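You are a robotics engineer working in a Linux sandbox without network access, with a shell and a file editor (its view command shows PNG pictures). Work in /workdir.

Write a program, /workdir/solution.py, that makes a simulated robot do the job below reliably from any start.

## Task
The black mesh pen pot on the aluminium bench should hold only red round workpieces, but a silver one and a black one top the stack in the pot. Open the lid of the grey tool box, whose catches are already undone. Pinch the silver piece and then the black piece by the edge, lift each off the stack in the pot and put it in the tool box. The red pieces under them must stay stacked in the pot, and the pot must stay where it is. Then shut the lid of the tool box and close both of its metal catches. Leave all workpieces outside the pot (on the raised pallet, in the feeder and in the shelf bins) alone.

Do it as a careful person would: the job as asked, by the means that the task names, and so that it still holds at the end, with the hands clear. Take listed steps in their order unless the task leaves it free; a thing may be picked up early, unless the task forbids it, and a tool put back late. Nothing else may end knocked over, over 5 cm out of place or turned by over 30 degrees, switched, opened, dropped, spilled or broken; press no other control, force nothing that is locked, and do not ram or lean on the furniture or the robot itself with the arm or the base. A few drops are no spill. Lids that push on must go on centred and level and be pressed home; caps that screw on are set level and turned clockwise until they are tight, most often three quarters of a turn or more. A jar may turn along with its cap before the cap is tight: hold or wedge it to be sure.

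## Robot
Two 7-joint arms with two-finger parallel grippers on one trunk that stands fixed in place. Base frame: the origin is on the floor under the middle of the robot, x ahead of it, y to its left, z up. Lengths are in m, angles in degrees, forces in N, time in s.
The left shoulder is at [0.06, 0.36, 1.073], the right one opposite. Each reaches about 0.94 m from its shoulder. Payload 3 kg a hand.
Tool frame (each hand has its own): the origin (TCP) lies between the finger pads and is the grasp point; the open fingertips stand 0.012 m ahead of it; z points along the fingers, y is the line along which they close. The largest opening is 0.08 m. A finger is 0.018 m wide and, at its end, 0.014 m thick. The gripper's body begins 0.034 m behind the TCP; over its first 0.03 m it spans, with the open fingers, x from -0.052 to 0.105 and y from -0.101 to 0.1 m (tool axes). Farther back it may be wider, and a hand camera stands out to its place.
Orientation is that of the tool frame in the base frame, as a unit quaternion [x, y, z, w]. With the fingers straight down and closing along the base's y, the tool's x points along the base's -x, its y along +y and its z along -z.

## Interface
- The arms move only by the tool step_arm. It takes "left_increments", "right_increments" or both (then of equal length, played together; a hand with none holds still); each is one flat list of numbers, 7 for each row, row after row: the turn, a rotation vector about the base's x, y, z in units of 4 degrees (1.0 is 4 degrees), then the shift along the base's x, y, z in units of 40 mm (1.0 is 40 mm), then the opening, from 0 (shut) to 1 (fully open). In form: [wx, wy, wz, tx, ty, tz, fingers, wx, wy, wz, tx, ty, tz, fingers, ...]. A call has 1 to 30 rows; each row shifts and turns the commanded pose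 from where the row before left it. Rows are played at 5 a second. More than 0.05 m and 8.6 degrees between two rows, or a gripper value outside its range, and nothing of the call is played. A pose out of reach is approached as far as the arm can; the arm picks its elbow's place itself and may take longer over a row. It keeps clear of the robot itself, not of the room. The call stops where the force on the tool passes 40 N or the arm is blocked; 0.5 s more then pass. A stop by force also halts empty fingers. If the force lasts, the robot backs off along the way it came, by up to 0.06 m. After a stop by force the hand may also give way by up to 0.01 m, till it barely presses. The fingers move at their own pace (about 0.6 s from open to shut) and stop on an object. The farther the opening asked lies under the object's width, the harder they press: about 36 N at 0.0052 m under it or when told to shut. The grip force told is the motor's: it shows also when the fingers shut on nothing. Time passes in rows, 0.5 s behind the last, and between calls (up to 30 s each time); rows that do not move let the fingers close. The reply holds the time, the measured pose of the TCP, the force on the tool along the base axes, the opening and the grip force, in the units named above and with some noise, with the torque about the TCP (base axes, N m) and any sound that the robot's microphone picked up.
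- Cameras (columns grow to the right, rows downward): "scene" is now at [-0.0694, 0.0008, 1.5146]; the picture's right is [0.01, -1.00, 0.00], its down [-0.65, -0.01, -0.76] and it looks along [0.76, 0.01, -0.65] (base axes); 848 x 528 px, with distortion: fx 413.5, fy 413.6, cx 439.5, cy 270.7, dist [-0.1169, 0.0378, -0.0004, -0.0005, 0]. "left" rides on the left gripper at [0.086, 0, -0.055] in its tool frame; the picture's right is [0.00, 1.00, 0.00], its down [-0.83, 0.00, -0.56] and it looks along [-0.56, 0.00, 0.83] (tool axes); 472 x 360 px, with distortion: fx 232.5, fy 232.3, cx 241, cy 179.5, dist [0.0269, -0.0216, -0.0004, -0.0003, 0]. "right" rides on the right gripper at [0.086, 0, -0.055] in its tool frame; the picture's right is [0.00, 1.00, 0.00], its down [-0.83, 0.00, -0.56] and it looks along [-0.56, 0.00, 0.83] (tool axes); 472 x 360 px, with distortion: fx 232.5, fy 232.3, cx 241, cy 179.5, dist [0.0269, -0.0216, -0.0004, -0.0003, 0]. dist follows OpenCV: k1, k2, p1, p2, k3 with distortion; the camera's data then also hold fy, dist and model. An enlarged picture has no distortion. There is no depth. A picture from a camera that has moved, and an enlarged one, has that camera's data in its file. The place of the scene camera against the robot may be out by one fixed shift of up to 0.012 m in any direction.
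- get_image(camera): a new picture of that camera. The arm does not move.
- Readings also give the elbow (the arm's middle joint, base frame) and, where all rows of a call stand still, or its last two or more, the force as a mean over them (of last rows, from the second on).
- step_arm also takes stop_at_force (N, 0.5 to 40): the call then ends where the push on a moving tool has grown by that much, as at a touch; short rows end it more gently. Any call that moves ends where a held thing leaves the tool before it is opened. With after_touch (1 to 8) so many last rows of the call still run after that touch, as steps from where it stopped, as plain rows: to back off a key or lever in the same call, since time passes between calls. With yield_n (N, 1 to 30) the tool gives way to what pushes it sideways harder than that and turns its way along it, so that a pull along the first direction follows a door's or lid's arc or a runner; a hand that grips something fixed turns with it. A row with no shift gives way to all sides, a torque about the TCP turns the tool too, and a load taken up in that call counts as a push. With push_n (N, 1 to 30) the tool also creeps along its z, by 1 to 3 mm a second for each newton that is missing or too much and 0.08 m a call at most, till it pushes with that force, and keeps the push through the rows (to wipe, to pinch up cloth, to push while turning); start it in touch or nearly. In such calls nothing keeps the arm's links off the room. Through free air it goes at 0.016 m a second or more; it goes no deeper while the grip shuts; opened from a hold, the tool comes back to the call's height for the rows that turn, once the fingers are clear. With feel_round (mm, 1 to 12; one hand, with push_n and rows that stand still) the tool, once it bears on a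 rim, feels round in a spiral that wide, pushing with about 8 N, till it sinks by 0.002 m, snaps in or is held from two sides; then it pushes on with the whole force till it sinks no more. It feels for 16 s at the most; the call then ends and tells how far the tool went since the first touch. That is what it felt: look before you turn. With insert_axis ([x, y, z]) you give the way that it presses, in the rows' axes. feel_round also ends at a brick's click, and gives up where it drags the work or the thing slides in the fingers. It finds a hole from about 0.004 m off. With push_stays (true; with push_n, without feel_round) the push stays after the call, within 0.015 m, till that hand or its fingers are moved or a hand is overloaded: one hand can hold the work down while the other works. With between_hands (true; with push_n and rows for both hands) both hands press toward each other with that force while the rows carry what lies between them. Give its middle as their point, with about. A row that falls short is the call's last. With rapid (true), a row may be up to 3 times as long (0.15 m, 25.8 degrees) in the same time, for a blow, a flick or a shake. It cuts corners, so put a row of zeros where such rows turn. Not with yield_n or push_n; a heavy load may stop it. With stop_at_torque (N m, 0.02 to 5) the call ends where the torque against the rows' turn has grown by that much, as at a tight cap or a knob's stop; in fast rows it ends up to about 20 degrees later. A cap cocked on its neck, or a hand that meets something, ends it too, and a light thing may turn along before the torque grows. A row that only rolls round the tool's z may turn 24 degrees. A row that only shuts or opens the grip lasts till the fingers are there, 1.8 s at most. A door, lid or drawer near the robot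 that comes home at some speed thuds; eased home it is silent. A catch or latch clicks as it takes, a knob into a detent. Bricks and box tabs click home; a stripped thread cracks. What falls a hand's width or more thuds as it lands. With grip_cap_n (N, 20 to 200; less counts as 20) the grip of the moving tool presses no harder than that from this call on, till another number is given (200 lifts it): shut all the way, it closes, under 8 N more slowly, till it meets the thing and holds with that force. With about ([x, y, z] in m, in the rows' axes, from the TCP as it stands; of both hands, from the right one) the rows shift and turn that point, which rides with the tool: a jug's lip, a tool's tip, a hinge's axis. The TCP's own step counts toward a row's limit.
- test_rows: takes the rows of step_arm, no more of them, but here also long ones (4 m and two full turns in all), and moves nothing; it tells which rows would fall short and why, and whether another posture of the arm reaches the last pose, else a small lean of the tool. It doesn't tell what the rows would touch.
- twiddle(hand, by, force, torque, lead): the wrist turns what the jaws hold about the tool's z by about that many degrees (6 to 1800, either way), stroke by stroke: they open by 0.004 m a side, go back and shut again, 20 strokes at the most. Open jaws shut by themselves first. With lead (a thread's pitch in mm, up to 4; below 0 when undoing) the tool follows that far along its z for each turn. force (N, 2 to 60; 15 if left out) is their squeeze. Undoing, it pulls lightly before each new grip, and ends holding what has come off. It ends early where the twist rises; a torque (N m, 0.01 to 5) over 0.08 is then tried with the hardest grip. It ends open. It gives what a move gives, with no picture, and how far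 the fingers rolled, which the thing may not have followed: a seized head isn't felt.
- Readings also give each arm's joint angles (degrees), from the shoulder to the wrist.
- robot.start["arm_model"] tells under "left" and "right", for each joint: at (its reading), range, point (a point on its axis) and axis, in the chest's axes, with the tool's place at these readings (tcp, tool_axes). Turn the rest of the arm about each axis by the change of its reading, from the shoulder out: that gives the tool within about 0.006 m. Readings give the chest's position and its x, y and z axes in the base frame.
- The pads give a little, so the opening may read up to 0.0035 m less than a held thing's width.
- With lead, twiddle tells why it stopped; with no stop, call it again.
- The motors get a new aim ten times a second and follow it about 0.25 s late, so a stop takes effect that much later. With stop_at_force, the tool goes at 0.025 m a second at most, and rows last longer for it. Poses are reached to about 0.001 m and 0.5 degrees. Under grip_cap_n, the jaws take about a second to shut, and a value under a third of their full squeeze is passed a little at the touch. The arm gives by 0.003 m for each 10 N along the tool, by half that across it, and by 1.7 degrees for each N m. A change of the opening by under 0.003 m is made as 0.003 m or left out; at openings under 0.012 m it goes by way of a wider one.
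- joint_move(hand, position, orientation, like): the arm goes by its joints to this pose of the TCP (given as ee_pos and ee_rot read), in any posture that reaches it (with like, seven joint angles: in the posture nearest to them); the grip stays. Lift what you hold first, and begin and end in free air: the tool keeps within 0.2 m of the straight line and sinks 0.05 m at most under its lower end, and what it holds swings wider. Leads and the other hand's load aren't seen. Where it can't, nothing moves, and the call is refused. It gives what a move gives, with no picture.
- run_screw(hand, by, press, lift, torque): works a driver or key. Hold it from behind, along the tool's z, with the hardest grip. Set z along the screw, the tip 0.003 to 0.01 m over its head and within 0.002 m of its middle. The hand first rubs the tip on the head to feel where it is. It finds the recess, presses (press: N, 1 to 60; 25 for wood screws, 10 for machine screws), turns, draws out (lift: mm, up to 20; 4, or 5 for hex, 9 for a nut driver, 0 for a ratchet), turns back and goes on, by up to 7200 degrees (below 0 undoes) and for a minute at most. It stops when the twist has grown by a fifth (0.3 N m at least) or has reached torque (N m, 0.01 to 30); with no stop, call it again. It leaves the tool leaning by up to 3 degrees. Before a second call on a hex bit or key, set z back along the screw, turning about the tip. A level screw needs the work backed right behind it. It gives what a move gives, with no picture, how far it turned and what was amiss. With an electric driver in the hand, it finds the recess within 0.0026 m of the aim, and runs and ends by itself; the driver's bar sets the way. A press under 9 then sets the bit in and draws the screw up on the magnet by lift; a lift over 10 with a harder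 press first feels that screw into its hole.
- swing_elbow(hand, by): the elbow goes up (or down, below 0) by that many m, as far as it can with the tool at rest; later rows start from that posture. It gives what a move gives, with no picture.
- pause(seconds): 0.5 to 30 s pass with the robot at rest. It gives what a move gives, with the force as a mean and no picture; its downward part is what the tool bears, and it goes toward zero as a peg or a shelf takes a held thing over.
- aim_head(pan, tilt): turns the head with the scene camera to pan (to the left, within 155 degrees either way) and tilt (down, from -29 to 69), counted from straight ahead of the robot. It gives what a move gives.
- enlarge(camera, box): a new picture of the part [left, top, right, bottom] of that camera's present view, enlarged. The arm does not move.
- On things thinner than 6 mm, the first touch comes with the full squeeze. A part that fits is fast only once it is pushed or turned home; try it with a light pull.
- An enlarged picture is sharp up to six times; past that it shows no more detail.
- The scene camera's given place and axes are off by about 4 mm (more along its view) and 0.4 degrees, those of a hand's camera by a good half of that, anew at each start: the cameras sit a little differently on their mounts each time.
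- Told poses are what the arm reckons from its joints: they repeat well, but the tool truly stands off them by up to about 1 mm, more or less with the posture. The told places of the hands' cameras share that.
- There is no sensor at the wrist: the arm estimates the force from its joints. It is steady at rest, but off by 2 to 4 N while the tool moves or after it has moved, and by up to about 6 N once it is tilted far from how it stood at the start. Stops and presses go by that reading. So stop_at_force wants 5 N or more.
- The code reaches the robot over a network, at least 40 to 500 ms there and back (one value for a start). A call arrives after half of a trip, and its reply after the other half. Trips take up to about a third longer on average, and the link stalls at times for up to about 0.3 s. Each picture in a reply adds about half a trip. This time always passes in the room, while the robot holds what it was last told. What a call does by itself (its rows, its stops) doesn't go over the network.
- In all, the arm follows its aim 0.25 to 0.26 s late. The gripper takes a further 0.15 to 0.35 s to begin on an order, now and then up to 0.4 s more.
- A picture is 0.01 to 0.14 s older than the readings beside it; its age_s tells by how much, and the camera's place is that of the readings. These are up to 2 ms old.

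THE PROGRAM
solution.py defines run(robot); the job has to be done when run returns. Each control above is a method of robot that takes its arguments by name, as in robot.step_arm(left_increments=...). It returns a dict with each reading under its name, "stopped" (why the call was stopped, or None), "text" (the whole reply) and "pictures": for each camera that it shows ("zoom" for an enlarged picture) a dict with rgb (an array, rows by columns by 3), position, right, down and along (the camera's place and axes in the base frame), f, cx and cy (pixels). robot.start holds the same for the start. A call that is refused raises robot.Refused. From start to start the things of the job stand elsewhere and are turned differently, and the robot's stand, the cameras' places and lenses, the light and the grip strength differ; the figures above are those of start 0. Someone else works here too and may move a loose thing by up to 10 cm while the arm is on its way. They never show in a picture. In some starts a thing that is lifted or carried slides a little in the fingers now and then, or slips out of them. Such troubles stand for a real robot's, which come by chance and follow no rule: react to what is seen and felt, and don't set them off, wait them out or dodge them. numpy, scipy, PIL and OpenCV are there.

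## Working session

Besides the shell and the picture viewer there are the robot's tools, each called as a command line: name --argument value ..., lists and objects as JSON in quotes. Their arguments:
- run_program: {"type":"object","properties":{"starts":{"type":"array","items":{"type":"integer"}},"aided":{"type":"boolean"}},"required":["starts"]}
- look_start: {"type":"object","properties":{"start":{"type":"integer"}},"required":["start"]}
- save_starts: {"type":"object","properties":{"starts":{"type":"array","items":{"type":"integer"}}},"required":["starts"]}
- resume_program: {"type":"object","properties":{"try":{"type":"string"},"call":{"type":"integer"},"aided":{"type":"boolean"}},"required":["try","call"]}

Start 0 reads:
time_s: 0.0
left_ee_pos: [0.5192, 0.0451, 1.2799]
left_ee_rot: [0.0, 1.0, 0.0, -0.001]
left_force: [0.0, 0.0, 0.0]
left_wrist_torque: [0.0, 0.0, 0.0]
left_width: 0.08
left_grasp_force: 0.0
left_joint angles: [27.7, 1.2, 6.8, 86.1, -0.1, 92.7, 34.5]
left_elbow: [0.134, 0.3101, 1.387]
right_ee_pos: [0.3935, -0.4056, 1.2901]
right_ee_rot: [0.0, 1.0, 0.0, 0.0]
right_force: [0.0, 0.0, 0.0]
right_wrist_torque: [0.0, 0.0, 0.0]
right_width: 0.08
right_grasp_force: 0.1
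right_joint angles: [2.9, -37.5, -6.8, 121.0, -4.1, 96.2, -2.9]
right_elbow: [-0.0671, -0.376, 1.374]
chest position: [0.0001, -0.0002, 1.073]
chest axes: [[1.0, 0.0, 0.0], [0.0, 1.0, 0.0], [0.0, 0.0, 1.0]]
head pan, tilt: [0.5, 40.7]
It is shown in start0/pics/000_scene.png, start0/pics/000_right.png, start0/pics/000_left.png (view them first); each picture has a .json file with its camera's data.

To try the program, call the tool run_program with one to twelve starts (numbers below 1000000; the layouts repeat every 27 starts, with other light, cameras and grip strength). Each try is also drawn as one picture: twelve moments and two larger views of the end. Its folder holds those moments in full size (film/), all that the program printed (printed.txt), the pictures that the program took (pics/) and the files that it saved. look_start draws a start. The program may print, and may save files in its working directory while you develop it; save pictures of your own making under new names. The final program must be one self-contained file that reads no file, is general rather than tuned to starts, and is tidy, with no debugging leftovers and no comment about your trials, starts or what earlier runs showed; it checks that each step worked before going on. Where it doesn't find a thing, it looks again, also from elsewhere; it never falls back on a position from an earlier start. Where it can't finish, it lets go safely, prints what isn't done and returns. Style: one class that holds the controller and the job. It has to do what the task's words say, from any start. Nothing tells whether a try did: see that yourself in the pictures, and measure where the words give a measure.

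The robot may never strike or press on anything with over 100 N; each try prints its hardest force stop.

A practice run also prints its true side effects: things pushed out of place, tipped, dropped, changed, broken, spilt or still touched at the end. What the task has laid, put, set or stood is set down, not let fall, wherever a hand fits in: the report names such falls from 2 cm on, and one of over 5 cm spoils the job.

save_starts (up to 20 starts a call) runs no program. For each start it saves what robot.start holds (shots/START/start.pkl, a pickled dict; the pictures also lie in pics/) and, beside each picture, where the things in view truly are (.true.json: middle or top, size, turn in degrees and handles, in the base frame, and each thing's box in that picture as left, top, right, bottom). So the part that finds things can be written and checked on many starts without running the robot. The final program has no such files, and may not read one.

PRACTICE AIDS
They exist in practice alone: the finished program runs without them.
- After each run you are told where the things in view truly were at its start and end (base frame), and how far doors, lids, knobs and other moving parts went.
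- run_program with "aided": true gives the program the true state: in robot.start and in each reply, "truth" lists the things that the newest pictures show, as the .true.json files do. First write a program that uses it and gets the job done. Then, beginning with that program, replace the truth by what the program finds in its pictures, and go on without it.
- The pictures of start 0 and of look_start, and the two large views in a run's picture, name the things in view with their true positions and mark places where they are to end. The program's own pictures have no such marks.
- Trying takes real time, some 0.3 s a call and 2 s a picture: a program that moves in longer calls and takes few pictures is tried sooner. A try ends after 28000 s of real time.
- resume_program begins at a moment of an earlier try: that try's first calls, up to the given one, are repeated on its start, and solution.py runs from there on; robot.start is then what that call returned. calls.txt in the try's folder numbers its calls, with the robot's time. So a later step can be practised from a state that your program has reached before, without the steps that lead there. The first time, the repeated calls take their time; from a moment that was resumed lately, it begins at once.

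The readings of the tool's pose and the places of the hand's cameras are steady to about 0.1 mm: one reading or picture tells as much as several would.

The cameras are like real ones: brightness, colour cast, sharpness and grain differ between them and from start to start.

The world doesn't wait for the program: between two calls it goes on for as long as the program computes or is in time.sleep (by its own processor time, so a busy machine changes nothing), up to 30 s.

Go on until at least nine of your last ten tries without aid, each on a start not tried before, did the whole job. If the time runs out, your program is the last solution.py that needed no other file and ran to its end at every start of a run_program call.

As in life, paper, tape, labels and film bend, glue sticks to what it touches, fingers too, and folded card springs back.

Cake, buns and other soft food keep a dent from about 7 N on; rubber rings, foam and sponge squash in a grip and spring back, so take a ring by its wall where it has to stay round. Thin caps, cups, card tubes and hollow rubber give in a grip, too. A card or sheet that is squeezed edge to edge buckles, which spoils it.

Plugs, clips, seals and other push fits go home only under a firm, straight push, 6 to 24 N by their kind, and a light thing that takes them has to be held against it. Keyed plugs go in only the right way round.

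```bash
cd /workdir; ls -laR . | head -50; nproc; free -g; python3 -c "import cv2, scipy, numpy; print(cv2.__version__, scipy.__version__, numpy.__version__)"; pip list 2>/dev/null
```

```text
.:
total 16
drwxr-xr-x  4 agent agent 4096 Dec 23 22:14 .
drwxr-xr-x 22 root  root  4096 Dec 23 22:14 ..
drwxr-xr-x  2 agent agent 4096 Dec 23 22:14 pics
drwxr-xr-x  3 agent agent 4096 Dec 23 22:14 start0

./pics:
total 8
drwxr-xr-x 2 agent agent 4096 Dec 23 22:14 .
drwxr-xr-x 4 agent agent 4096 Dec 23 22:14 ..

./start0:
total 12
drwxr-xr-x 3 agent agent 4096 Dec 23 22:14 .
drwxr-xr-x 4 agent agent 4096 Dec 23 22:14 ..
drwxr-xr-x 2 agent agent 4096 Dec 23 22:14 pics

./start0/pics:
total 1008
drwxr-xr-x 2 agent agent   4096 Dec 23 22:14 .
drwxr-xr-x 3 agent agent   4096 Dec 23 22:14 ..
-rw-r--r-- 1 agent agent    274 Jan  1  1970 000_left.json
-rw-r--r-- 1 agent agent 228785 Jan  1  1970 000_left.png
-rw-r--r-- 1 agent agent    276 Jan  1  1970 000_right.json
-rw-r--r-- 1 agent agent 211985 Jan  1  1970 000_right.png
-rw-r--r-- 1 agent agent    275 Jan  1  1970 000_scene.json
-rw-r--r-- 1 agent agent 568302 Jan  1  1970 000_scene.png
2
               total        used        free      shared  buff/cache   available
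Mem:               3           0           3           0           0           3
Swap:              0           0           0
4.12.0 1.16.1 2.3.5
```

View /workdir/start0/pics/000_scene.png

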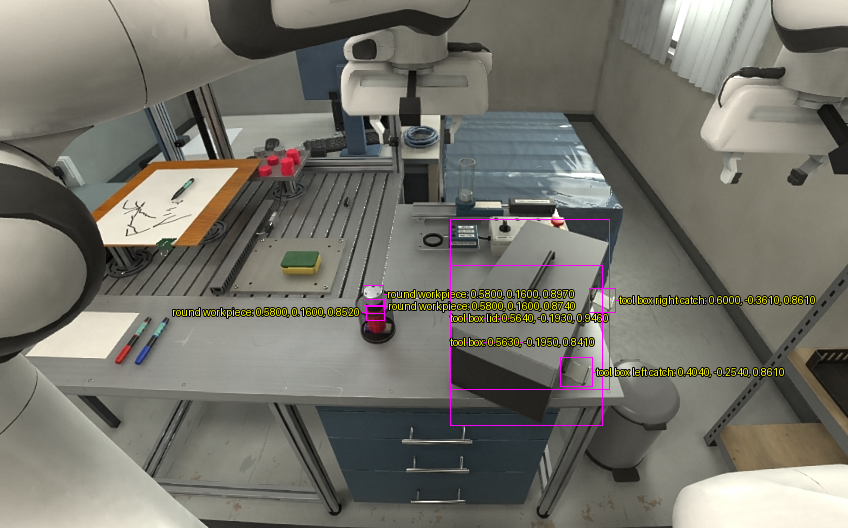

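View /workdir/start0/pics/000_right.png

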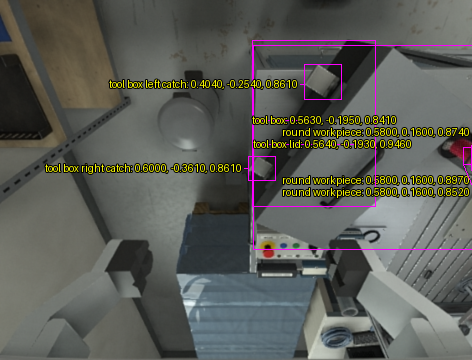

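View /workdir/start0/pics/000_left.png

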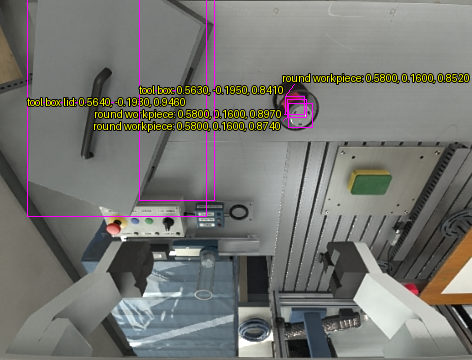

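save_starts --starts '[0,1,2,3,4,5,6,7,8,9,10,11,12,13,14,15,16,17,18,19]'

```text
shots/0: start.pkl, pics/000_scene.true.json, pics/000_right.true.json, pics/000_left.true.json
shots/1: start.pkl, pics/000_scene.true.json, pics/000_right.true.json, pics/000_left.true.json
shots/2: start.pkl, pics/000_scene.true.json, pics/000_right.true.json, pics/000_left.true.json
shots/3: start.pkl, pics/000_scene.true.json, pics/000_right.true.json, pics/000_left.true.json
shots/4: start.pkl, pics/000_scene.true.json, pics/000_right.true.json, pics/000_left.true.json
shots/5: start.pkl, pics/000_scene.true.json, pics/000_right.true.json, pics/000_left.true.json
shots/6: start.pkl, pics/000_scene.true.json, pics/000_right.true.json, pics/000_left.true.json
shots/7: start.pkl, pics/000_scene.true.json, pics/000_right.true.json, pics/000_left.true.json
shots/8: start.pkl, pics/000_scene.true.json, pics/000_right.true.json, pics/000_left.true.json
shots/9: start.pkl, pics/000_scene.true.json, pics/000_right.true.json, pics/000_left.true.json
shots/10: start.pkl, pics/000_scene.true.json, pics/000_right.true.json, pics/000_left.true.json
shots/11: start.pkl, pics/000_scene.true.json, pics/000_right.true.json, pics/000_left.true.json
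shots/12: start.pkl, pics/000_scene.true.json, pics/000_right.true.json, pics/000_left.true.json
shots/13: start.pkl, pics/000_scene.true.json, pics/000_right.true.json, pics/000_left.true.json
shots/14: start.pkl, pics/000_scene.true.json, pics/000_right.true.json, pics/000_left.true.json
shots/15: start.pkl, pics/000_scene.true.json, pics/000_right.true.json, pics/000_left.true.json
shots/16: start.pkl, pics/000_scene.true.json, pics/000_right.true.json, pics/000_left.true.json
shots/17: start.pkl, pics/000_scene.true.json, pics/000_right.true.json, pics/000_left.true.json
shots/18: start.pkl, pics/000_scene.true.json, pics/000_right.true.json, pics/000_left.true.json
shots/19: start.pkl, pics/000_scene.true.json, pics/000_right.true.json, pics/000_left.true.json
```

```bash
cd /workdir; cat start0/pics/*.json; ls -R shots | head -40; cat shots/0/pics/*scene*.true.json
```

```text
{"position": [0.4338, 0.0452, 1.3338], "right": [0.0005, 1.0, -0.0006], "down": [0.8287, -0.0, 0.5597], "along": [0.5597, -0.0007, -0.8287], "f": 232.5, "cx": 241.0, "cy": 179.5, "fy": 232.3, "dist": [0.0269, -0.0216, -0.0004, -0.0003, 0], "model": "radial", "age_s": 0.127}{"position": [0.3074, -0.4063, 1.3447], "right": [0.0001, 1.0, 0.0007], "down": [0.8277, -0.0005, 0.5612], "along": [0.5612, 0.0005, -0.8277], "f": 232.5, "cx": 241.0, "cy": 179.5, "fy": 232.3, "dist": [0.0269, -0.0216, -0.0004, -0.0003, 0], "model": "radial", "age_s": 0.116}{"position": [-0.0694, 0.0008, 1.5146], "right": [0.0079, -1.0, 0.0], "down": [-0.6524, -0.0052, -0.7579], "along": [0.7578, 0.006, -0.6524], "f": 413.5, "cx": 439.5, "cy": 270.7, "fy": 413.6, "dist": [-0.1169, 0.0378, -0.0004, -0.0005, 0], "model": "radial", "age_s": 0.105}shots:
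0
1
10
11
12
13
14
15
16
17
18
19
2
3
4
5
6
7
8
9

shots/0:
pics
start.pkl

shots/0/pics:
000_left.json
000_left.png
000_left.true.json
000_right.json
000_right.png
000_right.true.json
000_scene.json
000_scene.png
000_scene.true.json

shots/1:
pics
start.pkl
{"time_s": 0.0, "things": [{"name": "tool box lid", "centre": [0.564, -0.193, 0.946], "handles": [[0.513, -0.287, 0.91]], "moves": "turns", "axis": [-0.88, 0.48, 0.0], "pivot": [0.614, -0.101, 0.904], "now": -0.0, "shut_open": [0.0, 105.0], "box": [450, 219, 609, 389]}, {"name": "round workpiece", "centre": [0.58, 0.16, 0.897], "size": [0.04, 0.04, 0.022], "yaw": -90.0, "tilt": 0, "foot_top_z": [0.885, 0.908], "box": [363, 285, 383, 305]}, {"name": "tool box", "centre": [0.563, -0.195, 0.841], "size": [0.208, 0.4, 0.123], "yaw": 62.0, "tilt": 0, "foot_top_z": [0.78, 0.903], "box": [450, 265, 602, 425]}, {"name": "round workpiece", "centre": [0.58, 0.16, 0.874], "size": [0.04, 0.04, 0.022], "yaw": -90.0, "tilt": 0, "foot_top_z": [0.863, 0.885], "box": [365, 299, 384, 313]}, {"name": "tool box left catch", "centre": [0.404, -0.254, 0.861], "handles": [[0.396, -0.267, 0.852]], "moves": "turns", "axis": [0.88, -0.48, 0.0], "pivot": [0.416, -0.23, 0.872], "now": 100.0, "shut_open": [0.0, 100.0], "box": [560, 357, 592, 386]}, {"name": "tool box right catch", "centre": [0.6, -0.361, 0.861], "handles": [[0.593, -0.374, 0.852]], "moves": "turns", "axis": [0.88, -0.48, 0.0], "pivot": [0.613, -0.337, 0.872], "now": 100.0, "shut_open": [0.0, 100.0], "box": [589, 288, 615, 312]}, {"name": "round workpiece", "centre": [0.58, 0.16, 0.852], "size": [0.04, 0.04, 0.022], "yaw": -90.0, "tilt": 0, "foot_top_z": [0.84, 0.863], "box": [366, 306, 384, 320]}]}
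```

save_starts --starts '[20,21,22,23,24,25,26]'

```text
shots/20: start.pkl, pics/000_scene.true.json, pics/000_right.true.json, pics/000_left.true.json
shots/21: start.pkl, pics/000_scene.true.json, pics/000_right.true.json, pics/000_left.true.json
shots/22: start.pkl, pics/000_scene.true.json, pics/000_right.true.json, pics/000_left.true.json
shots/23: start.pkl, pics/000_scene.true.json, pics/000_right.true.json, pics/000_left.true.json
shots/24: start.pkl, pics/000_scene.true.json, pics/000_right.true.json, pics/000_left.true.json
shots/25: start.pkl, pics/000_scene.true.json, pics/000_right.true.json, pics/000_left.true.json
shots/26: start.pkl, pics/000_scene.true.json, pics/000_right.true.json, pics/000_left.true.json
```

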